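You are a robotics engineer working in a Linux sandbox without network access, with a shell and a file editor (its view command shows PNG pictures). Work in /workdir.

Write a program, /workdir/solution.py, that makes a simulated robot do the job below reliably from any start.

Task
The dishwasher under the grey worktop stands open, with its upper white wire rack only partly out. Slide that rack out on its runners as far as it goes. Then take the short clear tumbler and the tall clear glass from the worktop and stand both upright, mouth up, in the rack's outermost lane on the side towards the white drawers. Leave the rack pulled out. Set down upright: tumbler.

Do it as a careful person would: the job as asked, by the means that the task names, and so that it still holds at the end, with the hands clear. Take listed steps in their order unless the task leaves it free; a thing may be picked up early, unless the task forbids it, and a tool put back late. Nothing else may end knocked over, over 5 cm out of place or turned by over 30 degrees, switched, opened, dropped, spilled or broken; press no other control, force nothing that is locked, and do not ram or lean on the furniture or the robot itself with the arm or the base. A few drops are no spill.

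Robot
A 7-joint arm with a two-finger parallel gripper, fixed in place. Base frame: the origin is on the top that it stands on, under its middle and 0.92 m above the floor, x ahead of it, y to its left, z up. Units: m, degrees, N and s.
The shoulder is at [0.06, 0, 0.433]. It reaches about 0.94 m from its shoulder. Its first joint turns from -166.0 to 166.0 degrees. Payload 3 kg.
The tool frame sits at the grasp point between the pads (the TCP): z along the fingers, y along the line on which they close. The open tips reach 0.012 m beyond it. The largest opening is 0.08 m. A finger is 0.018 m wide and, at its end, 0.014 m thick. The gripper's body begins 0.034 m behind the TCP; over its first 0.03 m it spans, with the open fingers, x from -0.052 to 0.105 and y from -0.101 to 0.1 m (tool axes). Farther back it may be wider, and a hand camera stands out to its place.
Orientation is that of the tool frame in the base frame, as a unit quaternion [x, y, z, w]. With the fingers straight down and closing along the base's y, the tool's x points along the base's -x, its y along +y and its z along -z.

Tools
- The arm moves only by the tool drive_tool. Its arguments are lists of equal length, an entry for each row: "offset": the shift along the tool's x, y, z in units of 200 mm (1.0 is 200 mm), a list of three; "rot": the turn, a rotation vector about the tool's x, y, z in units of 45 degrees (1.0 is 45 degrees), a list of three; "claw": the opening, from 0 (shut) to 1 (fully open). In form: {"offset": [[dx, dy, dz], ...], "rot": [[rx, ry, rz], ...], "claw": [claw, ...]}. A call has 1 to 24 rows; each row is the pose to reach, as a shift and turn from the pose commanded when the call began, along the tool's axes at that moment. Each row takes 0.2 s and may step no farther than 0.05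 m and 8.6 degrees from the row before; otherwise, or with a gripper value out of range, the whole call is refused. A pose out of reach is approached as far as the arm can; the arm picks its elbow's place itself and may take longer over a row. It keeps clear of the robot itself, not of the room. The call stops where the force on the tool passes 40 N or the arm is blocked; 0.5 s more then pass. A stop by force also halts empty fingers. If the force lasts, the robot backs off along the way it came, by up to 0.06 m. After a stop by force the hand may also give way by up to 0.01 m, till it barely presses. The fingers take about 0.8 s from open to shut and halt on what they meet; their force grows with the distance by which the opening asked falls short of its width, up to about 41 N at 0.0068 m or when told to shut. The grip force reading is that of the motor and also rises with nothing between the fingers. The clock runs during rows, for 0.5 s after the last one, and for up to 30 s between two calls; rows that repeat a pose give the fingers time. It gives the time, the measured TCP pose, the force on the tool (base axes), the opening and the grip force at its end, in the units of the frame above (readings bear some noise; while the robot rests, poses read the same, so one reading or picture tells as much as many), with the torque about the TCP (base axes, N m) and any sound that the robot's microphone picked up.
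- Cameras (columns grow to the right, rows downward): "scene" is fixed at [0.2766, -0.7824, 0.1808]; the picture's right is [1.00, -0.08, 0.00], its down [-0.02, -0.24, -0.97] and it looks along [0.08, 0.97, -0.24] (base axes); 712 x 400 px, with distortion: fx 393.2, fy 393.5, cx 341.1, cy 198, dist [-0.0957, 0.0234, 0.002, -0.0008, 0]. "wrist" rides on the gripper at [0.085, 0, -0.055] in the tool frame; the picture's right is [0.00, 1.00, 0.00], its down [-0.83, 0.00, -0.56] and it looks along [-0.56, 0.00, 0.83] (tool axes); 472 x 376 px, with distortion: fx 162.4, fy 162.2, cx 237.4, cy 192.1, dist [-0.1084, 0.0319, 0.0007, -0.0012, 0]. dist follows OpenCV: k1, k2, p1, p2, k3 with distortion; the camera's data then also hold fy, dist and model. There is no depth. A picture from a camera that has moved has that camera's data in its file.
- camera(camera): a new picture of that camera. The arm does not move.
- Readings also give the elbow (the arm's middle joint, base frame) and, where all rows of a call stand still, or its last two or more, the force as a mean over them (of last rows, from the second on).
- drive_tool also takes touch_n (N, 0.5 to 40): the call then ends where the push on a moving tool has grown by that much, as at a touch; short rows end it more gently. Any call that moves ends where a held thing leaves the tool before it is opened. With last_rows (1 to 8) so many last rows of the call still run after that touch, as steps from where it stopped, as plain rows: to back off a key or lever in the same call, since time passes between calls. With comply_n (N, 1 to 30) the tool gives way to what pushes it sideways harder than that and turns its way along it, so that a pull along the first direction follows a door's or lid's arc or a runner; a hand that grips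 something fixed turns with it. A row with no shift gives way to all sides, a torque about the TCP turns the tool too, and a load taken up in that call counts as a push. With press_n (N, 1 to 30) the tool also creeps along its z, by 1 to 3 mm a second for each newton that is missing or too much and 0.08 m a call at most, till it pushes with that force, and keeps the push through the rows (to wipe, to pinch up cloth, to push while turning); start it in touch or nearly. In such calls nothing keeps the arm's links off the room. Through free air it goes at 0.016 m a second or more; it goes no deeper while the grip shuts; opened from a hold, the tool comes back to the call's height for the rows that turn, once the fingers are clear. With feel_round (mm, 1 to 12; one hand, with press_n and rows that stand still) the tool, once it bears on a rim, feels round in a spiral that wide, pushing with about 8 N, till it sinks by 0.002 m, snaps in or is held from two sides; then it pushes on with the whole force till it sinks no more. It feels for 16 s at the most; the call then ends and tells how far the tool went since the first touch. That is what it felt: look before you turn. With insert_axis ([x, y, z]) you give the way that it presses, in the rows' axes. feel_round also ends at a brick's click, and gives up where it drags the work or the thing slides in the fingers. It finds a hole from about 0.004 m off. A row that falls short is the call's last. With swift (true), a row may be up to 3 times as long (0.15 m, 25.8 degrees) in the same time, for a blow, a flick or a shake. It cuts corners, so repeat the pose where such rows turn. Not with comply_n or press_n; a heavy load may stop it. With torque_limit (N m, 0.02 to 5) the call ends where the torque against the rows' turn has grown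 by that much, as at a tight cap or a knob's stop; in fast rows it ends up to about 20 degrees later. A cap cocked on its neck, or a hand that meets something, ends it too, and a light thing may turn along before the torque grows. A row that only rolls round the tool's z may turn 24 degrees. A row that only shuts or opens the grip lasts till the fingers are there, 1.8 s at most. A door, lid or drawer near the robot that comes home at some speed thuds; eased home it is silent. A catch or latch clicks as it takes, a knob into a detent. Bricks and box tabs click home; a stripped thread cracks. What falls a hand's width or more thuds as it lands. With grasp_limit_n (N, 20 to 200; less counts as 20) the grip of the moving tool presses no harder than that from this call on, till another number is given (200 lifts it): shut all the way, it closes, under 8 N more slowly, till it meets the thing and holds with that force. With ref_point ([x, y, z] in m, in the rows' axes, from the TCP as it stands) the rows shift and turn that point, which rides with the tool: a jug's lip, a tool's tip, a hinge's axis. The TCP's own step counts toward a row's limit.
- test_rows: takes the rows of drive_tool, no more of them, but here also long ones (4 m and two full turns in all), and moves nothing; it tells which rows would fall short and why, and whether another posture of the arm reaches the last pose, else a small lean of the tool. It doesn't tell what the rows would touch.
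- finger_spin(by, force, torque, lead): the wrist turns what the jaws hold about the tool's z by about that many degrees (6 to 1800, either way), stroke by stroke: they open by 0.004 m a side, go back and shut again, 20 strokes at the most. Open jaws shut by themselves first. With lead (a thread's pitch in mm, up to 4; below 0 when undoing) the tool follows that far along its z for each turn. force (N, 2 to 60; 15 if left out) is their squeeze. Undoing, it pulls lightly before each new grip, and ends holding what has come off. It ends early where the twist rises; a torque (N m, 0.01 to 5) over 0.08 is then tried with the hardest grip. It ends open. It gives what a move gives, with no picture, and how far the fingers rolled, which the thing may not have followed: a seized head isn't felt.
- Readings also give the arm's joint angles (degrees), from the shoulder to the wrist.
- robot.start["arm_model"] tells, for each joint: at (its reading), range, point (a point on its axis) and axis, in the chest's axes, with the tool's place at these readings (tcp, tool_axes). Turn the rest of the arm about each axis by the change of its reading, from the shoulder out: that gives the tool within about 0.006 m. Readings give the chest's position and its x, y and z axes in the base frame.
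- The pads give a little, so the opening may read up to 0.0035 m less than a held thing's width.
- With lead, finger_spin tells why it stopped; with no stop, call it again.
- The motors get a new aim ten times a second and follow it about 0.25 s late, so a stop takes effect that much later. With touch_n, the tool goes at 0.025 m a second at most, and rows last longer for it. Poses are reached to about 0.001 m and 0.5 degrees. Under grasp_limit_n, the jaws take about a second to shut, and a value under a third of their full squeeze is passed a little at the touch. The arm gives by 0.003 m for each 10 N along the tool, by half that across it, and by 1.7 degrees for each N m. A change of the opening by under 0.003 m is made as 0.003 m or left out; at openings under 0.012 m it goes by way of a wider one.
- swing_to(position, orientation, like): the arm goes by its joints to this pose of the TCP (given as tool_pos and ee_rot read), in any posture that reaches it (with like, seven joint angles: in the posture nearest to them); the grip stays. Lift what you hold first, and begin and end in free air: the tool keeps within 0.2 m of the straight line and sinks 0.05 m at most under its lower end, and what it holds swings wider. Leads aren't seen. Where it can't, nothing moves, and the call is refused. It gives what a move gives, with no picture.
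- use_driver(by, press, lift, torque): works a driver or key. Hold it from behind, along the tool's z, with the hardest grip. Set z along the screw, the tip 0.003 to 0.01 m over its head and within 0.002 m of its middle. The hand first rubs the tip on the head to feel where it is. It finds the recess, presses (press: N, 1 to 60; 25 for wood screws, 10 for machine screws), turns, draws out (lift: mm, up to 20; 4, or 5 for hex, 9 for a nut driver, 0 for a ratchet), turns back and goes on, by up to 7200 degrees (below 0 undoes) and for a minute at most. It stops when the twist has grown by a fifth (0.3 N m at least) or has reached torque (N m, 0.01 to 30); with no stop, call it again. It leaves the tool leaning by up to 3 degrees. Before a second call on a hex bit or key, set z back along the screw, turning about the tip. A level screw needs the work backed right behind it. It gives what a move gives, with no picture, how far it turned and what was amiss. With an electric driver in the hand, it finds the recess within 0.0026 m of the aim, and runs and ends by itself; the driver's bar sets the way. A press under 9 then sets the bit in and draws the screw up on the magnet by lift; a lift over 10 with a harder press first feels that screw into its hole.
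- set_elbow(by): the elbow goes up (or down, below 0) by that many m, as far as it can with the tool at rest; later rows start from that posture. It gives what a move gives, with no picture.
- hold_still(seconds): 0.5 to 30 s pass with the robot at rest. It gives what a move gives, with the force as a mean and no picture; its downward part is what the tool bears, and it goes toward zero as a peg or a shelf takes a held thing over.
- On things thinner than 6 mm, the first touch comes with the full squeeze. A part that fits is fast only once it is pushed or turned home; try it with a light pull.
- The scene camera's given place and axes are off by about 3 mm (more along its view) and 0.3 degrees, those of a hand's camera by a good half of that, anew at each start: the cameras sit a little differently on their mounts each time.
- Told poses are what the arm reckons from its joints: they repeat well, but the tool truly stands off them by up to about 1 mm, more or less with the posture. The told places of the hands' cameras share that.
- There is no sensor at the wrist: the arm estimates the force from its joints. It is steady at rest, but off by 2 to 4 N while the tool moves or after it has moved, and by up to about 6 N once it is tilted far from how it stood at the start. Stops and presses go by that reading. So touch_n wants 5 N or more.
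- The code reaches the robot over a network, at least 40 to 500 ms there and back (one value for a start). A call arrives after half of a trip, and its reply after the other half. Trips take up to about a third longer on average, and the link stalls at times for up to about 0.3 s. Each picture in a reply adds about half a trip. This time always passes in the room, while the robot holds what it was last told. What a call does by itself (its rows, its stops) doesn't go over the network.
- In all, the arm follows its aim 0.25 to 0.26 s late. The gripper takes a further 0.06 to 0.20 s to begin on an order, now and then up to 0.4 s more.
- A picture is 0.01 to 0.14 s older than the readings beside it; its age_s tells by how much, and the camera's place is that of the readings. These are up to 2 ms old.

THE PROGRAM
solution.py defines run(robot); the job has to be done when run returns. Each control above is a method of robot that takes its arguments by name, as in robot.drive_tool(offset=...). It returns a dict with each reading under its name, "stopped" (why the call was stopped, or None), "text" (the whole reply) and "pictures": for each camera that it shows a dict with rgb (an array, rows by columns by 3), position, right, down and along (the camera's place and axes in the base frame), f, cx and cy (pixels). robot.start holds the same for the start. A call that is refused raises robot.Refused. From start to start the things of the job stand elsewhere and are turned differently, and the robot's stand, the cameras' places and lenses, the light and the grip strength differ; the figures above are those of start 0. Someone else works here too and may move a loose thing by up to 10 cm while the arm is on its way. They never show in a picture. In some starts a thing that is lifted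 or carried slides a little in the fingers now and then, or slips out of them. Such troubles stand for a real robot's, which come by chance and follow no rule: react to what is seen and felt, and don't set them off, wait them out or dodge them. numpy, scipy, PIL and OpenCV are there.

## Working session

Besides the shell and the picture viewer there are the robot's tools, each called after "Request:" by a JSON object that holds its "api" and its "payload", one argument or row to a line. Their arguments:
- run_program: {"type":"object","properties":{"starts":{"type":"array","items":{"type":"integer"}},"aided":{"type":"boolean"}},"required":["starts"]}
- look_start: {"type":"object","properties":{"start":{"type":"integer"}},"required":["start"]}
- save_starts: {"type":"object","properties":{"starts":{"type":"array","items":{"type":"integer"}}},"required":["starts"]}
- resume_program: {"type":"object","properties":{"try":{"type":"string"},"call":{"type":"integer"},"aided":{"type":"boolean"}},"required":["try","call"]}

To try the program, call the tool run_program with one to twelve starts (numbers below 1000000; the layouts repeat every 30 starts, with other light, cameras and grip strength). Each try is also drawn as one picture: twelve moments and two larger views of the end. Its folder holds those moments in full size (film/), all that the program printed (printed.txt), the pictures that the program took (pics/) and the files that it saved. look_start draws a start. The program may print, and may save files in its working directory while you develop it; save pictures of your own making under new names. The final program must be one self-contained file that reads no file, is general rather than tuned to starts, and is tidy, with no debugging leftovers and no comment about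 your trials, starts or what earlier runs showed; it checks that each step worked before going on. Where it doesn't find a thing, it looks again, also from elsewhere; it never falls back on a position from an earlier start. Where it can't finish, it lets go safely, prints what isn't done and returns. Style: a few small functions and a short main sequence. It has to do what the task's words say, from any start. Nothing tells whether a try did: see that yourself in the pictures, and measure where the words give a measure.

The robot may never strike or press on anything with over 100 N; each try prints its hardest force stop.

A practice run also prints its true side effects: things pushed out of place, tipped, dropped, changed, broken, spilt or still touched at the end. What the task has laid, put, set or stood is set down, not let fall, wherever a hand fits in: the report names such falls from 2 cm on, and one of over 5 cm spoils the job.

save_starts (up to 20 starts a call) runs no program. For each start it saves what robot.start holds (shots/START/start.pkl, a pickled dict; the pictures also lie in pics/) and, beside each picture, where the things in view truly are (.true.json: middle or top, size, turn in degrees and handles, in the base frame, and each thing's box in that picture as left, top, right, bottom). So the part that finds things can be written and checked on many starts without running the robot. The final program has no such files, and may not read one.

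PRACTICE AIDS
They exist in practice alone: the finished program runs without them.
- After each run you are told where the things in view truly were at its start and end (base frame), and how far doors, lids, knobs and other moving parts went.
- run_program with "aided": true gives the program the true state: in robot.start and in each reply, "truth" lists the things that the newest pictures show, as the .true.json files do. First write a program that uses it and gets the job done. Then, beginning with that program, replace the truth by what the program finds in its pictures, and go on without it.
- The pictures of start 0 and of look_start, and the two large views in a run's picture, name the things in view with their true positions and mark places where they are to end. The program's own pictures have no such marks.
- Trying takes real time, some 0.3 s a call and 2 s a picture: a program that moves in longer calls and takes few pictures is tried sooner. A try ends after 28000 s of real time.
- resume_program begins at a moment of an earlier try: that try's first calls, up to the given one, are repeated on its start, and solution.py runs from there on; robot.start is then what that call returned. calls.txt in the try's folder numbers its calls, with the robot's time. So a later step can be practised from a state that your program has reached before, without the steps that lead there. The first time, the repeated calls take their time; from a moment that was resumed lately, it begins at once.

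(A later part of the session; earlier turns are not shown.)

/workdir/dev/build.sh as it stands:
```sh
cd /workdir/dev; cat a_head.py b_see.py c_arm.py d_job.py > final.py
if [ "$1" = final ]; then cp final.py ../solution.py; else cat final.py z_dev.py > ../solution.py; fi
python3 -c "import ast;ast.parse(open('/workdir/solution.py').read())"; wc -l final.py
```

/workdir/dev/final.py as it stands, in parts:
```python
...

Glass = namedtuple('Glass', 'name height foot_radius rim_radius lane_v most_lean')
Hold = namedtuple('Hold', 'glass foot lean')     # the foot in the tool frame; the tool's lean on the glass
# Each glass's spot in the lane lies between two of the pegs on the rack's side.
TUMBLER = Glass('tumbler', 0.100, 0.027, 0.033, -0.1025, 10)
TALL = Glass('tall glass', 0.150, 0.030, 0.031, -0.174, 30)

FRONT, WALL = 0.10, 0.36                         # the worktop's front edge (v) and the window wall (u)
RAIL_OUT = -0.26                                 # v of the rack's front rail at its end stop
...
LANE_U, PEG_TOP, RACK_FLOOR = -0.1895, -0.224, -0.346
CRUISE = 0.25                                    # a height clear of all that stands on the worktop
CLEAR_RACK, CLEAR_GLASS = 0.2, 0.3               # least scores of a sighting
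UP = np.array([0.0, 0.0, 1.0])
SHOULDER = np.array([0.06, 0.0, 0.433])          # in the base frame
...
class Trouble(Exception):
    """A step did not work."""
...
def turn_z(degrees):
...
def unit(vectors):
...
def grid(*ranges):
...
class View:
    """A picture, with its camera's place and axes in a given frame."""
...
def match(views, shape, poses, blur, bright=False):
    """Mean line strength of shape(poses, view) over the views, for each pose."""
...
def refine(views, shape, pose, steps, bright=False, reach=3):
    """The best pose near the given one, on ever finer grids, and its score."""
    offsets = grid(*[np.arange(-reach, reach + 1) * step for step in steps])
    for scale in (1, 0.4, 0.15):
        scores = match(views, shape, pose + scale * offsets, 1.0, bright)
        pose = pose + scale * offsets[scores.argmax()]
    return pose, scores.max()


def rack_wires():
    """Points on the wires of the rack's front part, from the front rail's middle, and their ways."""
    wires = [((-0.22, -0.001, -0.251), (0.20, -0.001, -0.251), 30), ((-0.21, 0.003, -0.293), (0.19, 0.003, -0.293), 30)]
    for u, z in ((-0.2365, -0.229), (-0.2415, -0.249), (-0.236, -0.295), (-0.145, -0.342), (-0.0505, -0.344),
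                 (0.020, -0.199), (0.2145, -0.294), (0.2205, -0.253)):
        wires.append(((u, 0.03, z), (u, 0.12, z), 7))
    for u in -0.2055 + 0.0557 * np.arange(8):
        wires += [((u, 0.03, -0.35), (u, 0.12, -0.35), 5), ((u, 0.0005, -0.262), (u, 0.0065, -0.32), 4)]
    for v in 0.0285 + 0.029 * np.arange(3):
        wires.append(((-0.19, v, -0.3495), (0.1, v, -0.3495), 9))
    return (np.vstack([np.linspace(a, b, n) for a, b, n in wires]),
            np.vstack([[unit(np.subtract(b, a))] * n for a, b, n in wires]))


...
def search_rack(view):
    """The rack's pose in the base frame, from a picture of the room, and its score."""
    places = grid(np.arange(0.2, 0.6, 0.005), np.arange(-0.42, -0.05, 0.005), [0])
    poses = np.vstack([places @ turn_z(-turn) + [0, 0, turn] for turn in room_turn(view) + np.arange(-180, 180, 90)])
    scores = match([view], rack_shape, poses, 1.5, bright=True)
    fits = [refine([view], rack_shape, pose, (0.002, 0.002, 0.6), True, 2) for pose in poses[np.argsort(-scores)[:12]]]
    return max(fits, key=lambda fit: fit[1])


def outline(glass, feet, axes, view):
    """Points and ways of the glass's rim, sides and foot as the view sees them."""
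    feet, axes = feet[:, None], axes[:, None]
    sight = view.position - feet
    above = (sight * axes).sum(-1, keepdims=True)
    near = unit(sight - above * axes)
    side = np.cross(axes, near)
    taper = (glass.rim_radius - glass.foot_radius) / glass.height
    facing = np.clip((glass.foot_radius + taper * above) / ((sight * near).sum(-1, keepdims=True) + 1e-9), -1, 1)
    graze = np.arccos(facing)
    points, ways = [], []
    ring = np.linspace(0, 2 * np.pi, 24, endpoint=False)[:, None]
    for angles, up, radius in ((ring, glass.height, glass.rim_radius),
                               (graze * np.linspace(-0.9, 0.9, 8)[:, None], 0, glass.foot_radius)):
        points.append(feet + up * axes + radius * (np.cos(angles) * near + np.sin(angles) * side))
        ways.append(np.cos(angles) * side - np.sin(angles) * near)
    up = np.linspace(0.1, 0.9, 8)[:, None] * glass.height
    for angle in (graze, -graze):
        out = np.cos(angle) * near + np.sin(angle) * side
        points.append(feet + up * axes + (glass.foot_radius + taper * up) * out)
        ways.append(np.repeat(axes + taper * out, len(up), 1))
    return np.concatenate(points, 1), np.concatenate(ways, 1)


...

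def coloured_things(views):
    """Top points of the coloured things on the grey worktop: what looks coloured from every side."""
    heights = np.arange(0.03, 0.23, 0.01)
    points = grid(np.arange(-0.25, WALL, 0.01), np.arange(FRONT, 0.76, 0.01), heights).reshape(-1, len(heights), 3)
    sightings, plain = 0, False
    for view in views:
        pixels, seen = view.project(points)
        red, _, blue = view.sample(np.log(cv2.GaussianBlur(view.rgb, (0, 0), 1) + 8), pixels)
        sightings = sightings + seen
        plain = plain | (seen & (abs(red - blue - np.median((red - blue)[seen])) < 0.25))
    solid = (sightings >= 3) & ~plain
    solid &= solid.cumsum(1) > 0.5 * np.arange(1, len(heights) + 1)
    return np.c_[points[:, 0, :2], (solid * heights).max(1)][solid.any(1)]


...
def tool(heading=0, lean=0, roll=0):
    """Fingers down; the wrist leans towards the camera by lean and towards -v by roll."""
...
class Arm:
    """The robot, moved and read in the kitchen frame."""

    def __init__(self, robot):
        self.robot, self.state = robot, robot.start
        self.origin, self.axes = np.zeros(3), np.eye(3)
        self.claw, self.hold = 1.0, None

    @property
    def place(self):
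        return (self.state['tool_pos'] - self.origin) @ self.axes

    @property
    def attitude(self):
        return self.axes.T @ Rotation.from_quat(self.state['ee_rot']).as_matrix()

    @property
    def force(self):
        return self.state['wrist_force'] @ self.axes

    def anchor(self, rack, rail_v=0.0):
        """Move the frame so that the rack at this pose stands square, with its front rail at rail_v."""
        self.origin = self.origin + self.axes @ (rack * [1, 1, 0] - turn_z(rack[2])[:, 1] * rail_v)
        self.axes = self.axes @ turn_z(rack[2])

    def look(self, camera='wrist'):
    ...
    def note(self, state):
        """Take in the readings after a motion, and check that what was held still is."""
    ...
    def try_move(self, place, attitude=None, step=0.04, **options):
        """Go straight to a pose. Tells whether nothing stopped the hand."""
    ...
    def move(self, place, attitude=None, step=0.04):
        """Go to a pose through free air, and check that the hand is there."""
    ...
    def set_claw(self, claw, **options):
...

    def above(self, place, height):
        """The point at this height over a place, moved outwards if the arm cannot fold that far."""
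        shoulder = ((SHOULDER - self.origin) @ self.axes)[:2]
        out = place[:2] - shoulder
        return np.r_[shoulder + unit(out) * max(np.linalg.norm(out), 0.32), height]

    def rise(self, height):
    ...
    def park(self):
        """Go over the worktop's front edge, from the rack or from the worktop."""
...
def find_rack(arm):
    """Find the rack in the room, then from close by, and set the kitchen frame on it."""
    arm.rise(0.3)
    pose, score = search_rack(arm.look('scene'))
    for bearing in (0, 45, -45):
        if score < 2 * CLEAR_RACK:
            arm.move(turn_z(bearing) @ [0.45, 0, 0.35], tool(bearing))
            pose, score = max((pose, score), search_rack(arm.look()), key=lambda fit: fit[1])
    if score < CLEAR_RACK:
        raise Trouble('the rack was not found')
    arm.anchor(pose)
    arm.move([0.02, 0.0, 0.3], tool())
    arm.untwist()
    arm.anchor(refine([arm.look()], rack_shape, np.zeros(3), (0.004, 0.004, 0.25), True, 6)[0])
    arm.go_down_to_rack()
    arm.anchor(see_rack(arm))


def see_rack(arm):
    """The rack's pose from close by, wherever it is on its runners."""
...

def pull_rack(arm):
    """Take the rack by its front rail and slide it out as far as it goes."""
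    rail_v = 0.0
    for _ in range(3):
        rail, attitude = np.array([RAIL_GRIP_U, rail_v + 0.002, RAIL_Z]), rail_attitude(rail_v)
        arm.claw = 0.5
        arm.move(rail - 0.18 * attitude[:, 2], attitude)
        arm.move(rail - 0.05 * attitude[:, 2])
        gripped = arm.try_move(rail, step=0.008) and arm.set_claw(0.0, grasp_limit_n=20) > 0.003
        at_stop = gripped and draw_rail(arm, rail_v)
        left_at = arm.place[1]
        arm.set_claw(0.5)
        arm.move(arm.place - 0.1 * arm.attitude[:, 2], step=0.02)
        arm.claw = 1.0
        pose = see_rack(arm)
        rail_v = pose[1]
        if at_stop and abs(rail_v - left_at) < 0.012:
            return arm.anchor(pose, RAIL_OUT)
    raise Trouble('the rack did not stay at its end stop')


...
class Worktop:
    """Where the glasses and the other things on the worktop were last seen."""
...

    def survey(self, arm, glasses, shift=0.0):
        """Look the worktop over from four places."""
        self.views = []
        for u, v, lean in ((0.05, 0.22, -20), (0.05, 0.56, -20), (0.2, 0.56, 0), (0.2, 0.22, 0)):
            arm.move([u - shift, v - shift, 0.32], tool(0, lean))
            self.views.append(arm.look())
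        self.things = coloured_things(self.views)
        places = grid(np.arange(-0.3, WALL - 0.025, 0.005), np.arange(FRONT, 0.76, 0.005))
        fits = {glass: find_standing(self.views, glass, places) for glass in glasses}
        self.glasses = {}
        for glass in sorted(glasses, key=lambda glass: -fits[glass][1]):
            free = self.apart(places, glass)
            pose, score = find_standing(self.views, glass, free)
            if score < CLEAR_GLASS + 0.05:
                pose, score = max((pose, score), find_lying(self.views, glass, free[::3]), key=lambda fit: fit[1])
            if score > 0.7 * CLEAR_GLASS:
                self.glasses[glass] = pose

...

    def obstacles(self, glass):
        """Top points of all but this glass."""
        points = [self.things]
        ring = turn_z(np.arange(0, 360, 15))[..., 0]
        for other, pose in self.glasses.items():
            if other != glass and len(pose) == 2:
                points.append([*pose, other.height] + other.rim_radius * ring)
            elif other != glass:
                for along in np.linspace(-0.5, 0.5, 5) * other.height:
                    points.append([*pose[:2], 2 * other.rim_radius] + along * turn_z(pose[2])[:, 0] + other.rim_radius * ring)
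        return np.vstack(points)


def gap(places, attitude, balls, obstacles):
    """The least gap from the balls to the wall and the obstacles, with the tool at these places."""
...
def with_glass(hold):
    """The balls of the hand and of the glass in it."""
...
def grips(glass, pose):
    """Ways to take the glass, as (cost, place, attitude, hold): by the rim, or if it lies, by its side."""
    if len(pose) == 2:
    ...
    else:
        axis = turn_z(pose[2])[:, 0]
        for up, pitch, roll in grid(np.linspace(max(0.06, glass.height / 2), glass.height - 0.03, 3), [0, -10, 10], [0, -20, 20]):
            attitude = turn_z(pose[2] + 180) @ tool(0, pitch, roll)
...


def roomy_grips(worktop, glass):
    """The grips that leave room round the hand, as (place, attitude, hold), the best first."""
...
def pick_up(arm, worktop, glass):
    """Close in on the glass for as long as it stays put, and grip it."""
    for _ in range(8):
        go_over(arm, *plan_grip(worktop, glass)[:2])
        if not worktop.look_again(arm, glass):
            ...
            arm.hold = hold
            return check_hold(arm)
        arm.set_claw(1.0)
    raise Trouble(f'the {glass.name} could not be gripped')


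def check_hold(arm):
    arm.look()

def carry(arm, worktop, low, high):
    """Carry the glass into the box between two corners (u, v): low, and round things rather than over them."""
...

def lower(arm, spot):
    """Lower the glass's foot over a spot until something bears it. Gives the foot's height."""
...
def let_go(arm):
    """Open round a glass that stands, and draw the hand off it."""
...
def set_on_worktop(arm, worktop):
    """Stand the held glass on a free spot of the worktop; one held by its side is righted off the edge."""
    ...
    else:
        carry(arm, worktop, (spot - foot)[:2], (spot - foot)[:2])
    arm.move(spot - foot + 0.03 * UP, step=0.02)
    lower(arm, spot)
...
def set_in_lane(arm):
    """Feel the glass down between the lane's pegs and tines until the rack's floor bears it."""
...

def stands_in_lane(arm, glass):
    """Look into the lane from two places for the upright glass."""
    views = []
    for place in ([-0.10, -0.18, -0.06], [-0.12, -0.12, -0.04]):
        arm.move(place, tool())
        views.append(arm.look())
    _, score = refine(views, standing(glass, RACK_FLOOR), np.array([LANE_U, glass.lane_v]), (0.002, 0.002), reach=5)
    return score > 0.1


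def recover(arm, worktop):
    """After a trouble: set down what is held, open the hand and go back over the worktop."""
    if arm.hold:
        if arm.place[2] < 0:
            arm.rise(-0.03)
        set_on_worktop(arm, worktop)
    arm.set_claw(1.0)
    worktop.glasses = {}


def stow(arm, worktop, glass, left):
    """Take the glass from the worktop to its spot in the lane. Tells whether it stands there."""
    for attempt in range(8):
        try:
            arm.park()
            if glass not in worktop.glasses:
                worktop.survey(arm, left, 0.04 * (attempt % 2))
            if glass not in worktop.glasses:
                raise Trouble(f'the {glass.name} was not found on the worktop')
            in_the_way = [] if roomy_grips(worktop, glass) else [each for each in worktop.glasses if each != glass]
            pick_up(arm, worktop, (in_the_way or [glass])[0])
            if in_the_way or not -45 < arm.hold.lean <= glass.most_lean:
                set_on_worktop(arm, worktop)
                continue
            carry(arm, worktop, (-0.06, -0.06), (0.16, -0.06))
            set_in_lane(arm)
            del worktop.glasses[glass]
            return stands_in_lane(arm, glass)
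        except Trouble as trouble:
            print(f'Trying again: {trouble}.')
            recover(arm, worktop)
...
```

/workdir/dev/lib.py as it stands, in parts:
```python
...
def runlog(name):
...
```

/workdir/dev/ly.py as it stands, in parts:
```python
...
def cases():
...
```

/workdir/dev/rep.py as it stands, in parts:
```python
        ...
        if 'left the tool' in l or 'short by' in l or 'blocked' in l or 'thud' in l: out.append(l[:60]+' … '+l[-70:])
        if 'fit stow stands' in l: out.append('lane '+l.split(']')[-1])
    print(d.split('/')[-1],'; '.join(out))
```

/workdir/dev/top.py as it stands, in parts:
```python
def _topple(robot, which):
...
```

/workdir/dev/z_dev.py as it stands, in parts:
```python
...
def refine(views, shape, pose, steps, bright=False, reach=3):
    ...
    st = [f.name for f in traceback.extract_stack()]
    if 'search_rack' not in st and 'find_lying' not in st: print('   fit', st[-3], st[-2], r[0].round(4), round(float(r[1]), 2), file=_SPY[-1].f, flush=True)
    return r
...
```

```bash
cd /workdir/dev; python3 - <<'E'
s=open('a_head.py').read()
s=s.replace("'name height foot_radius rim_radius lane_v most_lean'","'name height base foot_radius rim_radius lane_v most_lean'")
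s=s.replace("Glass('tumbler', 0.100, 0.027","Glass('tumbler', 0.100, 0.008, 0.027").replace("Glass('tall glass', 0.150, 0.030","Glass('tall glass', 0.150, 0.014, 0.030")
s=s.replace("CLEAR_RACK, CLEAR_GLASS = 0.2, 0.3               # least scores of a sighting","FAINT, CLEAR, SURE = 0.2, 0.3, 0.4               # scores of a sighting")
open('a_head.py','w').write(s)

s=open('b_see.py').read()
a=s.index('def outline('); b=s.index('def coloured_things')
s=s[:a]+'''def outline(glass, feet, axes, view, with_base=False):
    """Points and ways of the glass's rim, sides and foot as the view sees them."""
    feet, axes = feet[:, None], axes[:, None]
    sight = view.position - feet
    above = (sight * axes).sum(-1, keepdims=True)
    near = unit(sight - above * axes)
    side = np.cross(axes, near)
    taper = (glass.rim_radius - glass.foot_radius) / glass.height
    facing = np.clip((glass.foot_radius + taper * above) / ((sight * near).sum(-1, keepdims=True) + 1e-9), -1, 1)
    graze = np.arccos(facing)
    ring = np.linspace(0, 2 * np.pi, 12 if with_base else 24, endpoint=False)[:, None]
    arcs = [(ring, glass.height, glass.rim_radius), (graze * np.linspace(-0.9, 0.9, 8)[:, None], 0, glass.foot_radius)]
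    if with_base:
        arcs.append((ring, glass.base, glass.foot_radius - 0.002))
    points, ways = [], []
    for angles, up, radius in arcs:
        points.append(feet + up * axes + radius * (np.cos(angles) * near + np.sin(angles) * side))
        ways.append(np.cos(angles) * side - np.sin(angles) * near)
    up = np.linspace(0.1, 0.9, 12 if with_base else 8)[:, None] * glass.height
    for angle in (graze, -graze):
        out = np.cos(angle) * near + np.sin(angle) * side
        points.append(feet + up * axes + (glass.foot_radius + taper * up) * out)
        ways.append(np.repeat(axes + taper * out, len(up), 1))
    return np.concatenate(points, 1), np.concatenate(ways, 1)


def upright(glass):
    """The shape of the upright glass, for poses (u, v, z) of its foot."""
    return lambda poses, view: outline(glass, poses, np.tile(UP, (len(poses), 1)), view)


def lying(glass):
    """The shape of the glass on its side, for poses (u, v of its middle, heading of its mouth)."""
    def shape(poses, view):
        axes = unit(turn_z(poses[:, 2])[..., 0] + UP * (glass.rim_radius - glass.foot_radius) / glass.height)
        middles = np.c_[poses[:, :2], np.full(len(poses), (glass.rim_radius + glass.foot_radius) / 2)]
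        return outline(glass, middles - axes * glass.height / 2, axes, view, with_base=True)
    return shape


def find_standing(views, glass, places, floor=0.0):
    """The best place (u, v) for the standing glass, and its score."""
    poses = np.c_[places, np.full(len(places), floor)]
    pose, score = refine(views, upright(glass), poses[match(views, upright(glass), poses, 1.3).argmax()], (0.0015, 0.0015, 0))
    return pose[:2], score


def lying_leads(views, glass, places, headings, count):
    """The likeliest poses of the glass on its side, well apart from each other."""
    poses = np.vstack([np.c_[places, np.full(len(places), heading)] for heading in headings])
    scores = match(views, lying(glass), poses, 1.6)
    for _ in range(count):
        best = poses[scores.argmax()]
        scores[np.linalg.norm(poses[:, :2] - best[:2], axis=1) < 0.1] = -1
        yield best


def find_lying(views, glass, places, headings):
    lead = next(lying_leads(views, glass, places, headings, 1))
    return refine(views, lying(glass), lead, (0.002, 0.002, 2))


def best_of(fits):
    return max(fits, key=lambda fit: fit[1])


'''+s[b:]
s=s.replace("offsets = grid(*[np.arange(-reach, reach + 1) * step for step in steps])","offsets = grid(*[np.unique(np.arange(-reach, reach + 1) * step) for step in steps])")
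s=s.replace("""    fits = [refine([view], rack_shape, pose, (0.002, 0.002, 0.6), True, 2) for pose in poses[np.argsort(-scores)[:12]]]
    return max(fits, key=lambda fit: fit[1])
""","""    return best_of(refine([view], rack_shape, pose, (0.002, 0.002, 0.6), True, 2) for pose in poses[np.argsort(-scores)[:12]])
""")
i=s.index("def best_of(fits)"); j=s.index("def coloured_things"); bo=s[i:j]; s=s[:i]+s[j:]
s=s.replace("def rack_wires():",bo+"def rack_wires():")
open('b_see.py','w').write(s)

s=open('c_arm.py').read()
s=s.replace("score < 2 * CLEAR_RACK","score < SURE").replace("CLEAR_RACK","FAINT")
s=s.replace("max((pose, score), search_rack(arm.look()), key=lambda fit: fit[1])","best_of([(pose, score), search_rack(arm.look())])")
s=s.replace('''    def above(self, place, height):
        """The point at this height over a place, moved outwards if the arm cannot fold that far."""
        shoulder = ((SHOULDER - self.origin) @ self.axes)[:2]
        out = place[:2] - shoulder
        return np.r_[shoulder + unit(out) * max(np.linalg.norm(out), 0.32), height]
''','''    def above(self, place, height):
        """The point at this height over a place, moved outwards if the arm cannot fold that far."""
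        out = place[:2] - self.shoulder
        return np.r_[self.shoulder + unit(out) * max(np.linalg.norm(out), 0.32), height]
''')
s=s.replace('''    def anchor(self''','''    @property
    def shoulder(self):
        return ((SHOULDER - self.origin) @ self.axes)[:2]

    def anchor(self''')
s=s.replace('''def pull_rack(arm):
    """Take the rack by its front rail and slide it out as far as it goes."""
    rail_v = 0.0
''','''def pull_rack(arm, rail_v):
    """Take the rack by its front rail and slide it out as far as it goes."""
''')
open('c_arm.py','w').write(s)

s=open('d_job.py').read()
a=s.index('    def survey('); b=s.index('    def obstacles(')
s=s[:a]+'''    def survey(self, arm, glasses, shift):
        """Look the worktop over from four places, and from close by where that leaves a doubt."""
        self.glasses, self.views = {}, []
        for u, v, lean in ((0.05, 0.22, -20), (0.05, 0.56, -20), (0.2, 0.56, 0), (0.2, 0.22, 0)):
            arm.try_move([u + shift, v - shift, 0.32], tool(0, lean))
            self.views.append(arm.look())
        self.things = coloured_things(self.views)
        places = {glass: self.places(glass, (0, 0.4), 0.4, 0.005) for glass in glasses}
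        for glass in sorted(glasses, key=lambda glass: -find_standing(self.views, glass, places[glass])[1]):
            fit = find_standing(self.views, glass, self.places(glass, (0, 0.4), 0.4, 0.005))
            if fit[1] < SURE:
                fit = self.inspect(arm, glass, fit[0])
            if fit[1] < SURE:
                leads = lying_leads(self.views, glass, self.places(glass, (0.1, 0.35), 0.28, 0.008), range(0, 360, 15), 3)
                fit = best_of([fit] + [self.inspect(arm, glass, lead) for lead in leads])
            if fit[1] > FAINT:
                self.glasses[glass] = fit[0]

    def places(self, glass, middle, reach, step):
        """Places on the worktop round a middle that the other glass leaves free."""
        places = middle[:2] + grid(*[np.arange(-reach, reach, step)] * 2)
        places = places[((places > [-0.3, FRONT + 0.01]) & (places < [WALL - 0.025, 0.72])).all(1)]
        for other, pose in self.glasses.items():
            if other != glass:
                places = places[np.linalg.norm(places - pose[:2], axis=1) > 0.055]
        return places

    def inspect(self, arm, glass, lead):
        """Look for the glass near a lead. If it lies, the views of its two ends tell foot from mouth."""
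        def look_at(place):
            arm.try_move(arm.above(np.minimum(place[:2] + [0.06, 0], [0.25, 0.58]), 0.23), tool())
            return arm.look()
        views = [look_at(lead)]
        pose, _ = find_lying(views, glass, self.places(glass, lead, 0.07, 0.005), range(0, 360, 10))
        views += [look_at(pose + end * glass.height * turn_z(pose[2])[:, 0]) for end in (-0.5, 0.5)]
        places = self.places(glass, lead, 0.08, 0.004)
        return best_of([find_standing(views, glass, places)]
                       + [find_lying(views, glass, places, pose[2] + flip + np.arange(-12, 13, 6)) for flip in (0, 180)])

    def look_again(self, arm, glass):
        """Bring the glasses' places up to date. Tells whether this one is where it was."""
        view, before = arm.look(), self.glasses[glass]
        self.things = coloured_things(self.views + [view])
        for each in sorted(self.glasses, key=lambda each: each != glass):
            pose = self.glasses[each]
            if len(pose) == 2:
                pose, score = find_standing([view], each, self.places(each, pose, 0.13, 0.004))
            else:
                pose, score = find_lying([view], each, self.places(each, pose, 0.03, 0.004), pose[2] + np.arange(-12, 13, 6))
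            if score > (SURE if each != glass else CLEAR if len(pose) == 2 else FAINT):
                self.glasses[each] = pose
            elif each == glass:
                raise Trouble(f'the {glass.name} is no longer where it was seen')
        return np.linalg.norm(self.glasses[glass][:2] - before[:2]) < 0.007

'''+s[b:]
s=s.replace("np.linspace(max(0.06, glass.height / 2), glass.height - 0.03, 3)","np.linspace(0.062, glass.height - 0.03, 3)")
s=s.replace("            return check_hold(arm)\n","            return\n")
a=s.index('def check_hold('); b=s.index('def lower(')
s=s[:a]+'''def slid(arm):
    """Look whether the upright glass has slid far down in the fingers, and if so take note."""
    shifts = grid(np.arange(-0.006, 0.007, 0.0015), [-0.001, 0, 0.001], [0]) @ arm.attitude.T
    downs = np.arange(-0.003, 0.036, 0.0015)
    feet = arm.place + arm.attitude @ arm.hold.foot + shifts - downs[:, None, None] * UP
    scores = match([arm.look()], upright(arm.hold.glass), feet.reshape(-1, 3), 2.0).reshape(len(downs), -1).max(1)
    if scores.max() < scores[downs < 0.012].max() + 0.05:
        return False
    arm.hold = arm.hold._replace(foot=arm.hold.foot - downs[scores.argmax()] * UP @ arm.attitude)
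    return True


def plan_route(arm, worktop, low, high):
    """A way for the glass into the box between two corners (u, v): low, and round things rather than over them."""
    start, balls, obstacles = arm.place, with_glass(arm.hold), worktop.obstacles(arm.hold.glass)
    off_wall = start - [0.01 * (start[0] > WALL - 0.06), 0, 0]
    least_reach = min(0.37, np.linalg.norm(start[:2] - arm.shoulder) - 0.005)
    routes = []
    for lift in np.arange(0.04, 0.25, 0.03):
        first = off_wall + lift * UP
        needed = min(0.02, gap(first, arm.attitude, balls, obstacles) - 0.002)
        for u, back in grid(np.arange(-0.06, 0.21, 0.04), [0, 0.08, 0.16]):
            bend = np.array([u, start[1] - back, first[2]])
            route = [first, bend, np.r_[np.clip(bend[:2], low, high), first[2]]]
            way = np.vstack([np.linspace(a, b, 15) for a, b in zip(route, route[1:])])
            lack = max(0, needed - gap(way, arm.attitude, balls, obstacles),
                       least_reach - np.linalg.norm(way[:, :2] - arm.shoulder, axis=1).min())
            routes.append((route, -lack - 0.002 * np.linalg.norm(np.diff(route, axis=0), axis=1).sum()))
        if best_of(routes)[1] > -0.003:
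            break
    return best_of(routes)[0]


def carry_off(arm, worktop):
    """Carry the glass out past the worktop's edge, as long as it sits well in the fingers."""
    for place in plan_route(arm, worktop, (-0.06, -0.06), (0.16, -0.06)):
        arm.move(place, step=0.025)
        if slid(arm) and place[1] > FRONT:
            raise Trouble(f'the {arm.hold.glass.name} slid in the fingers')


'''+s[b:]
s=s.replace("        carry(arm, worktop, (spot - foot)[:2], (spot - foot)[:2])\n","        for place in plan_route(arm, worktop, (spot - foot)[:2], (spot - foot)[:2]):\n            arm.move(place, step=0.025)\n")
s=s.replace("    check_hold(arm)\n    for _ in range(8):\n        height","    for _ in range(8):\n        height")
a=s.index('def stands_in_lane(')
s=s[:a]+'''def stands_in_lane(arm, glass):
    """Look into the lane from two places for the upright glass."""
    views = []
    for place in ([-0.12, -0.12, -0.04], [-0.10, -0.18, -0.06]):
        arm.move(place, tool())
        views.append(arm.look())
    places = [LANE_U, glass.lane_v] + grid(*[np.arange(-0.008, 0.009, 0.002)] * 2)
    return find_standing(views, glass, places, RACK_FLOOR)[1] > FAINT


def free_hand(arm, worktop):
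    """Set down what is held, on its old spot or right below if need be, and open the hand."""
    try:
        if arm.hold:
            set_on_worktop(arm, worktop)
    except Trouble:
        if arm.hold:
            lower(arm, np.r_[(arm.place + arm.attitude @ arm.hold.foot)[:2], 0 if arm.place[1] > FRONT else RACK_FLOOR])
            let_go(arm)
    arm.set_claw(1.0)


def stow(arm, worktop, glass, left):
    """Take the glass from the worktop to its spot in the lane. Tells whether it stands there."""
    for attempt in range(8):
        try:
            arm.park()
            if glass not in worktop.glasses:
                worktop.survey(arm, left, 0.03 * (attempt % 2))
            if glass not in worktop.glasses:
                raise Trouble(f'the {glass.name} was not found on the worktop')
            in_the_way = [] if roomy_grips(worktop, glass) else [each for each in worktop.glasses if each != glass]
            pick_up(arm, worktop, (in_the_way or [glass])[0])
            if in_the_way or not -45 < arm.hold.lean <= glass.most_lean:
                set_on_worktop(arm, worktop)
                continue
            carry_off(arm, worktop)
            set_in_lane(arm)
            del worktop.glasses[glass]
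            return stands_in_lane(arm, glass)
        except Trouble as trouble:
            print(f'Trying again: {trouble}.')
            free_hand(arm, worktop)
            worktop.glasses = {}
    return False


def keep_rack_out(arm):
    rail_v = see_rack(arm)[1]
    if rail_v > RAIL_OUT + 0.008:
        pull_rack(arm, rail_v)


def run(robot):
    arm, worktop = Arm(robot), Worktop()
    rack_out, left = False, [TUMBLER, TALL]
    try:
        find_rack(arm)
        pull_rack(arm, 0.0)
        rack_out = True
        for glass in (TUMBLER, TALL):
            if stow(arm, worktop, glass, left):
                left.remove(glass)
                keep_rack_out(arm)
        arm.park()
    except (Trouble, robot.Refused) as trouble:
        print(f'Stopped: {trouble}.')
    not_done = ['the rack is not pulled out'] * (not rack_out) + [f'the {glass.name} is not in the lane' for glass in left]
    print('Not done: ' + '; '.join(not_done) + '.' if not_done else 'Done.')
'''
s=s.replace("Set down what is held, on its old spot or right below if need be, and open the hand.","Set down what is held, on the worktop or failing that right below, and open the hand.")
open('d_job.py','w').write(s)
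s=open('z_dev.py').read()
s=s.replace("if 'search_rack' not in st and 'find_lying' not in st:","if 'search_rack' not in st:")
open('z_dev.py','w').write(s)
E
sh build.sh; cat > t9.py <<'E'
from ly import *
exec(open('final.py').read())
print('lane: with / without')
for d in sorted(glob.glob('/workdir/runs/017_start*')):
    L=[e for e in runlog(d.split('/')[-1]) if 'stands_in' in e['tag']]; V=[View(e['pic'],True,e['o'],e['K']) for e in L]
    f=lambda V,g,v: round(float(find_standing(V,g,[LANE_U,v]+grid(*[np.arange(-0.008,0.009,0.002)]*2),RACK_FLOOR)[1]),2)
    class A: pass
    sl=[]
    for e in [e for e in runlog(d.split('/')[-1]) if 'check_hold' in e['tag']]:
        a=A(); a.place,a.attitude=e['pose']; a.hold=Hold(TUMBLER if e['hold'][0]=='tumbler' else TALL,*e['hold'][1:]); a.look=lambda:View(e['pic'],True,e['o'],e['K'])
        r=slid(a); h=Hold(a.hold.glass,e['hold'][1]+0.025*UP@a.attitude,e['hold'][2]); a.hold=h
        sl.append('%d%d'%(r,slid(a)))
    print(d[-7:],f(V[:2],TUMBLER,TUMBLER.lane_v),V[2:] and f(V[2:],TALL,TALL.lane_v),'/',f(V[:2],TALL,TALL.lane_v),f(V[:2],TUMBLER,TALL.lane_v),*sl, [l.split()[-1] for l in open(d+'/trace.txt') if 'fit survey' in l][:2])
for n,name,L,p in cases():
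    g=TALL if name=='tall glass' else TUMBLER
    V=[View(e['pic'],True,e['o'],e['K']) for e in L]; W=Worktop()
    leads=list(lying_leads(V[:4],g,W.places(g,(0.1,0.35),0.28,0.008),range(0,360,15),3))
    cl=V[4:7] or V[:4]; pl=W.places(g,p,0.08,0.004)
    one=find_lying(cl[:1],g,W.places(g,p+0.02,0.07,0.005),range(0,360,10))
    print(n,[round(np.linalg.norm(l[:2]-p[:2]),2) for l in leads],'one',((one[0]-p)*[1e3,1e3,1]).round(),round(one[1],2),'stand %.2f'%find_standing(cl,g,pl)[1],['%.2f'%find_lying(cl,g,pl,p[2]+f+np.arange(-12,13,6))[1] for f in (0,180)])
E
python3 t9.py | sed 's/np.float64//g'
```

```text
830 final.py
lane: with / without
_start0 0.31 0.41 / 0.21 0.26 01 01 01 01 01 01 01 01 01 01 ['0.47', '0.56']
start12 0.25 [] / 0.2 0.24 01 01 01 01 00 01 01 ['0.36', '0.34']
start13 0.4 0.42 / 0.21 0.22 01 01 01 01 01 01 01 01 01 01 ['0.4', '0.43']
start14 0.37 [] / 0.2 0.23 01 01 01 01 01 01 01 01 ['0.37', '0.62']
start15 0.43 0.45 / 0.22 0.24 00 01 01 01 01 01 01 01 00 01 ['0.32', '0.38']
_start2 0.37 0.43 / 0.22 0.23 01 01 01 01 01 01 01 01 01 01 ['0.39', '0.55']
_start3 0.29 0.36 / 0.24 0.31 01 01 01 01 01 01 01 01 01 01 01 01 ['0.48', '0.4']
_start5 0.36 0.39 / 0.2 0.23 01 01 01 01 01 01 01 01 01 01 ['0.42', '0.51']
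_start6 0.39 0.46 / 0.23 0.21 01 01 01 01 01 01 01 01 00 01 ['0.56', '0.66']
_start7 0.35 0.4 / 0.2 0.22 01 01 01 01 01 01 01 01 01 01 ['0.47', '0.61']
_start8 0.32 0.38 / 0.21 0.17 01 01 01 00 00 01 01 01 01 01 ['0.4', '0.44']
_start9 0.35 0.3 / 0.2 0.23 01 01 01 01 00 01 01 01 01 01 ['0.46', '0.5']
018_start0 [(0.01), (0.22), (0.26)] one [-2. -1.  7.] 0.39 stand 0.12 ['0.34', '0.32']
018_start15 [(0.0), (0.26), (0.44)] one [ 1. -2. -7.] 0.33 stand 0.09 ['0.36', '0.32']
018_start19 [(0.0), (0.21), (0.28)] one [-0. -6. -4.] 0.46 stand 0.11 ['0.41', '0.37']
018_start2 [(0.24), (0.0), (0.19)] one [-4. -4. -5.] 0.4 stand 0.11 ['0.33', '0.28']
018_start26 [(0.0), (0.29), (0.17)] one [-1. -0. -2.] 0.36 stand 0.14 ['0.34', '0.29']
018_start28 [(0.01), (0.15), (0.27)] one [ 2. -1.  1.] 0.35 stand 0.17 ['0.35', '0.32']
018_start3 [(0.01), (0.34), (0.13)] one [-1.  2.  1.] 0.45 stand 0.10 ['0.46', '0.40']
018_start6 [(0.01), (0.11), (0.41)] one [ 1. -1.  0.] 0.37 stand 0.26 ['0.39', '0.34']
017_start12 [(0.36), (0.0), (0.34)] one [77.  7.  3.] 0.25 stand 0.09 ['0.19', '0.15']
014_start16 [(0.0), (0.33), (0.41)] one [-1.  1. -1.] 0.36 stand 0.24 ['0.36', '0.24']
```

```bash
cd /workdir/dev; python3 - <<'E'
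s=open('d_job.py').read()
a=s.index('def stands_in_lane('); b=s.index('def free_hand(')
s=s[:a]+'''def look_into_lane(arm):
    views = []
    for place in ([-0.12, -0.12, -0.04], [-0.10, -0.18, -0.06]):
        arm.move(place, tool())
        views.append(arm.look())
    return views


def stands_in_lane(arm, glass, empty_lane):
    """Whether the upright glass's outline now shows at its spot, where the empty lane had none."""
    places = [LANE_U, glass.lane_v] + grid(*[np.arange(-0.008, 0.009, 0.002)] * 2)
    place, score = find_standing(look_into_lane(arm), glass, places, RACK_FLOOR)
    return score > match(empty_lane, upright(glass), np.array([[*place, RACK_FLOOR]]), 1.0)[0] + 0.08


'''+s[b:]
s=s.replace("            return stands_in_lane(arm, glass)\n","            return True\n").replace("Tells whether it stands there.","Tells whether it was set down there.")
s=s.replace("""        rack_out = True
        for glass in (TUMBLER, TALL):
            if stow(arm, worktop, glass, left):
                left.remove(glass)
                keep_rack_out(arm)
""","""        rack_out, empty_lane = True, look_into_lane(arm)
        for glass in (TUMBLER, TALL):
            if stow(arm, worktop, glass, left):
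                left.remove(glass)
                if stands_in_lane(arm, glass, empty_lane):
                    unseen.remove(glass)
                keep_rack_out(arm)
""")
s=s.replace("rack_out, left = False, [TUMBLER, TALL]","rack_out, left, unseen = False, [TUMBLER, TALL], [TUMBLER, TALL]")
s=s.replace("is not in the lane' for glass in left]","is not seen standing in the lane' for glass in unseen]")
open('d_job.py','w').write(s)
s=open('b_see.py').read()
s=s.replace("""    ring = np.linspace(0, 2 * np.pi, 12 if with_base else 24, endpoint=False)[:, None]
    arcs = [(ring, glass.height, glass.rim_radius), (graze * np.linspace(-0.9, 0.9, 8)[:, None], 0, glass.foot_radius)]
""","""    around, along = (12, 12) if with_base else (24, 8)
    ring = np.linspace(0, 2 * np.pi, around, endpoint=False)[:, None]
    arcs = [(ring, glass.height, glass.rim_radius), (graze * np.linspace(-0.9, 0.9, along)[:, None], 0, glass.foot_radius)]
""").replace("np.linspace(0.1, 0.9, 12 if with_base else 8)","np.linspace(0.1, 0.9, along)")
open('b_see.py','w').write(s)
E
cat >> top.py <<'E'

_job = _run
def _toppled_job(robot):
    arm, dirs = _topple(robot, (TALL,))
    arm.park(); robot.start = arm.state; print(dirs)
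    _job(robot)
E
sed -i 's/fit stow stands/stands_in_lane find/' rep.py
sh build.sh; cat top.py >> ../solution.py; echo "_run = _toppled_job" >> ../solution.py
```

```text
838 final.py
```

Request:
{"api": "run_program", "payload": {
  "starts": [12,17,20,22,23,24],
  "aided": true
}}

```text
start 12: the program ran to its end; ended at 300 s after 165 calls; force stops 0; side effects: none; picture: runs/019_start12/film.png
truly, at the start (base frame, m): upper dishwasher rack middle [0.442, 0.028, -0.32], slid to 0.18 (shut 0.0, open 0.44); plain tumbler middle [0.556, 0.272, 0.05], turned -3.0 degrees; upper rack glass lane top [0.252, 0.03, -0.346], turned 0.0 degrees; tall glass middle [0.68, 0.263, 0.075], turned -76.0 degrees; dishwasher water valve middle [0.728, -0.303, 0.109], turned to 180.0 degrees (shut 0.0, open 180.0)
truly, at the end (base frame, m): upper dishwasher rack middle [0.442, -0.232, -0.32], slid to 0.44 (shut 0.0, open 0.44); plain tumbler middle [0.255, -0.302, -0.296], turned -18.0 degrees; upper rack glass lane top [0.252, -0.23, -0.346], turned 0.0 degrees; tall glass middle [0.256, -0.373, -0.271], turned -76.0 degrees; dishwasher water valve middle [0.728, -0.303, 0.109], turned to 180.0 degrees (shut 0.0, open 180.0)
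truly, parts that move: upper dishwasher rack slides from 0 (shut) to 440 (open) mm: 180 at the start, 180 to 440 on the way, 440 at the end; dishwasher water valve turns from 0 (shut) to 180 (open) degrees: 180 at the start, 180 to 180 on the way, 180 at the end; upper spray arm turns from 0 (shut) to 360 (open) degrees: 0 at the start, 0 to 0 on the way, 0 at the end; detergent flap turns from 0 (shut) to 100 (open) degrees: -0 at the start, -0 to -0 on the way, -0 at the end; dishwasher door turns from 0 (shut) to 88 (open) degrees: 49 at the start, 49 to 49 on the way, 49 at the end; bottle pull-out drawer slides from 0 (shut) to 420 (open) mm: 0 at the start, 0 to 0 on the way, 0 at the end
{}
Done.

start 17: the program ran to its end; ended at 341 s after 185 calls; force stops 0; side effects: none; picture: runs/019_start17/film.png
truly, at the start (base frame, m): upper dishwasher rack middle [0.292, 0.332, -0.32], slid to 0.18 (shut 0.0, open 0.44); plain tumbler middle [0.246, 0.303, 0.05], turned 80.0 degrees; upper rack glass lane top [0.157, 0.199, -0.346], turned 45.0 degrees; tall glass middle [0.333, 0.436, 0.075], turned 173.0 degrees; dishwasher water valve middle [0.729, 0.301, 0.109], turned to 180.0 degrees (shut 0.0, open 180.0)
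truly, at the end (base frame, m): upper dishwasher rack middle [0.476, 0.148, -0.32], slid to 0.4399 (shut 0.0, open 0.44); plain tumbler middle [0.396, -0.036, -0.296], turned 81.0 degrees; upper rack glass lane top [0.341, 0.016, -0.346], turned 45.0 degrees; tall glass middle [0.446, -0.084, -0.271], turned 122.0 degrees; dishwasher water valve middle [0.729, 0.301, 0.109], turned to 180.0 degrees (shut 0.0, open 180.0)
truly, parts that move: upper dishwasher rack slides from 0 (shut) to 440 (open) mm: 180 at the start, 180 to 440 on the way, 439.9 at the end; dishwasher water valve turns from 0 (shut) to 180 (open) degrees: 180 at the start, 180 to 180 on the way, 180 at the end; upper spray arm turns from 0 (shut) to 360 (open) degrees: 0 at the start, 0 to 0 on the way, 0 at the end; detergent flap turns from 0 (shut) to 100 (open) degrees: -0 at the start, -0 to -0 on the way, -0 at the end; dishwasher door turns from 0 (shut) to 88 (open) degrees: 49 at the start, 49 to 49 on the way, 49 at the end; bottle pull-out drawer slides from 0 (shut) to 420 (open) mm: 0 at the start, 0 to 0 on the way, 0 at the end
{'tall glass': 128.37486063965133}
Done.

start 20: the program ran to its end; ended at 373 s after 259 calls; force stops 0; side effects: none; picture: runs/019_start20/film.png
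truly, at the start (base frame, m): upper dishwasher rack middle [0.292, 0.332, -0.32], slid to 0.18 (shut 0.0, open 0.44); plain tumbler middle [0.197, 0.388, 0.05], turned -48.0 degrees; upper rack glass lane top [0.157, 0.199, -0.346], turned 45.0 degrees; tall glass middle [0.156, 0.531, 0.075], turned 66.0 degrees; dishwasher water valve middle [0.729, 0.301, 0.109], turned to 180.0 degrees (shut 0.0, open 180.0)
truly, at the end (base frame, m): upper dishwasher rack middle [0.476, 0.148, -0.32], slid to 0.44 (shut 0.0, open 0.44); plain tumbler middle [0.391, -0.032, -0.296], turned -54.0 degrees; upper rack glass lane top [0.341, 0.015, -0.346], turned 45.0 degrees; tall glass middle [0.446, -0.087, -0.271], turned 142.0 degrees; dishwasher water valve middle [0.729, 0.301, 0.109], turned to 180.0 degrees (shut 0.0, open 180.0)
truly, parts that move: upper dishwasher rack slides from 0 (shut) to 440 (open) mm: 180 at the start, 179.4 to 440 on the way, 440 at the end; dishwasher water valve turns from 0 (shut) to 180 (open) degrees: 180 at the start, 180 to 180 on the way, 180 at the end; upper spray arm turns from 0 (shut) to 360 (open) degrees: 0 at the start, 0 to 0 on the way, -0 at the end; detergent flap turns from 0 (shut) to 100 (open) degrees: -0 at the start, -0 to -0 on the way, -0 at the end; dishwasher door turns from 0 (shut) to 88 (open) degrees: 49 at the start, 49 to 49 on the way, 49 at the end; bottle pull-out drawer slides from 0 (shut) to 420 (open) mm: 0 at the start, 0 to 0 on the way, 0 at the end
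{'tall glass': 359.9342265064458}
Trying again: the tumbler slipped out of the fingers.
Done.

start 22: the program ran to its end; ended at 261 s after 163 calls; force stops 1, the hardest at 40 N; side effects: none; picture: runs/019_start22/film.png
truly, at the start (base frame, m): upper dishwasher rack middle [0.292, 0.332, -0.32], slid to 0.18 (shut 0.0, open 0.44); plain tumbler middle [0.398, 0.302, 0.05], turned 28.0 degrees; upper rack glass lane top [0.157, 0.199, -0.346], turned 45.0 degrees; tall glass middle [0.347, 0.622, 0.075], turned -74.0 degrees; pink pot holder pad middle [0.305, 0.806, 0.375], its own corners [[0.216, 0.91, 0.376], [0.307, 0.801, 0.239], [0.405, 0.719, 0.373], [0.305, 0.808, 0.516]], 10% lying open
truly, at the end (base frame, m): upper dishwasher rack middle [0.476, 0.148, -0.32], slid to 0.44 (shut 0.0, open 0.44); plain tumbler middle [0.395, -0.037, -0.296], turned 28.0 degrees; upper rack glass lane top [0.341, 0.015, -0.346], turned 45.0 degrees; tall glass middle [0.448, -0.086, -0.271], turned -75.0 degrees; dishwasher water valve middle [0.729, 0.301, 0.109], turned to 180.0 degrees (shut 0.0, open 180.0)
truly, parts that move: upper dishwasher rack slides from 0 (shut) to 440 (open) mm: 180 at the start, 180 to 440 on the way, 440 at the end; dishwasher water valve turns from 0 (shut) to 180 (open) degrees: 180 at the start, 180 to 180 on the way, 180 at the end; upper spray arm turns from 0 (shut) to 360 (open) degrees: 0 at the start, 0 to 0 on the way, 0 at the end; detergent flap turns from 0 (shut) to 100 (open) degrees: -0 at the start, -0 to -0 on the way, -0 at the end; dishwasher door turns from 0 (shut) to 88 (open) degrees: 49 at the start, 49 to 49 on the way, 49 at the end; bottle pull-out drawer slides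 from 0 (shut) to 420 (open) mm: 0 at the start, 0 to 0 on the way, 0 at the end
{'tall glass': 277.8936249527525}
Done.

start 23: the program ran to its end; ended at 291 s after 205 calls; force stops 0; side effects: none; picture: runs/019_start23/film.png
truly, at the start (base frame, m): upper dishwasher rack middle [0.222, 0.261, -0.32], slid to 0.18 (shut 0.0, open 0.44); plain tumbler middle [0.327, 0.298, 0.05], turned 84.0 degrees; upper rack glass lane top [0.086, 0.129, -0.346], turned 45.0 degrees; tall glass middle [0.324, 0.536, 0.075], turned 161.0 degrees
truly, at the end (base frame, m): upper dishwasher rack middle [0.405, 0.078, -0.32], slid to 0.44 (shut 0.0, open 0.44); plain tumbler middle [0.322, -0.108, -0.296], turned 84.0 degrees; upper rack glass lane top [0.27, -0.055, -0.346], turned 45.0 degrees; tall glass middle [0.374, -0.157, -0.271], turned 166.0 degrees; dishwasher water valve middle [0.659, 0.23, 0.109], turned to 180.0 degrees (shut 0.0, open 180.0)
truly, parts that move: upper dishwasher rack slides from 0 (shut) to 440 (open) mm: 180 at the start, 180 to 440 on the way, 440 at the end; dishwasher water valve turns from 0 (shut) to 180 (open) degrees: 180 at the start, 180 to 180 on the way, 180 at the end; upper spray arm turns from 0 (shut) to 360 (open) degrees: 0 at the start, 0 to 0 on the way, -0 at the end; detergent flap turns from 0 (shut) to 100 (open) degrees: -0 at the start, -0 to -0 on the way, -0 at the end; dishwasher door turns from 0 (shut) to 88 (open) degrees: 49 at the start, 49 to 49 on the way, 49 at the end; bottle pull-out drawer slides from 0 (shut) to 420 (open) mm: 0 at the start, 0 to 0 on the way, 0 at the end
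{'tall glass': 110.19019737105067}
Done.

start 24: the program ran to its end; ended at 325 s after 185 calls; force stops 0; side effects: none; picture: runs/019_start24/film.png
truly, at the start (base frame, m): upper dishwasher rack middle [0.342, 0.028, -0.32], slid to 0.18 (shut 0.0, open 0.44); plain tumbler middle [0.368, 0.16, 0.05], turned 83.0 degrees; upper rack glass lane top [0.152, 0.03, -0.346], turned 0.0 degrees; tall glass middle [0.505, 0.119, 0.075], turned -89.0 degrees; dishwasher water valve middle [0.628, -0.303, 0.109], turned to 180.0 degrees (shut 0.0, open 180.0)
truly, at the end (base frame, m): upper dishwasher rack middle [0.342, -0.232, -0.32], slid to 0.44 (shut 0.0, open 0.44); plain tumbler middle [0.154, -0.303, -0.296], turned 83.0 degrees; upper rack glass lane top [0.152, -0.23, -0.346], turned 0.0 degrees; tall glass middle [0.156, -0.375, -0.271], turned -88.0 degrees; dishwasher water valve middle [0.628, -0.303, 0.109], turned to 180.0 degrees (shut 0.0, open 180.0)
truly, parts that move: upper dishwasher rack slides from 0 (shut) to 440 (open) mm: 180 at the start, 179.5 to 440 on the way, 440 at the end; dishwasher water valve turns from 0 (shut) to 180 (open) degrees: 180 at the start, 180 to 180 on the way, 180 at the end; upper spray arm turns from 0 (shut) to 360 (open) degrees: 0 at the start, 0 to 0 on the way, -0 at the end; detergent flap turns from 0 (shut) to 100 (open) degrees: -0 at the start, -0 to -0 on the way, -0 at the end; dishwasher door turns from 0 (shut) to 88 (open) degrees: 49 at the start, 49 to 49 on the way, 49 at the end; bottle pull-out drawer slides from 0 (shut) to 420 (open) mm: 0 at the start, 0 to 0 on the way, 0 at the end
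{'tall glass': 68.92940069710518}
Done.
```

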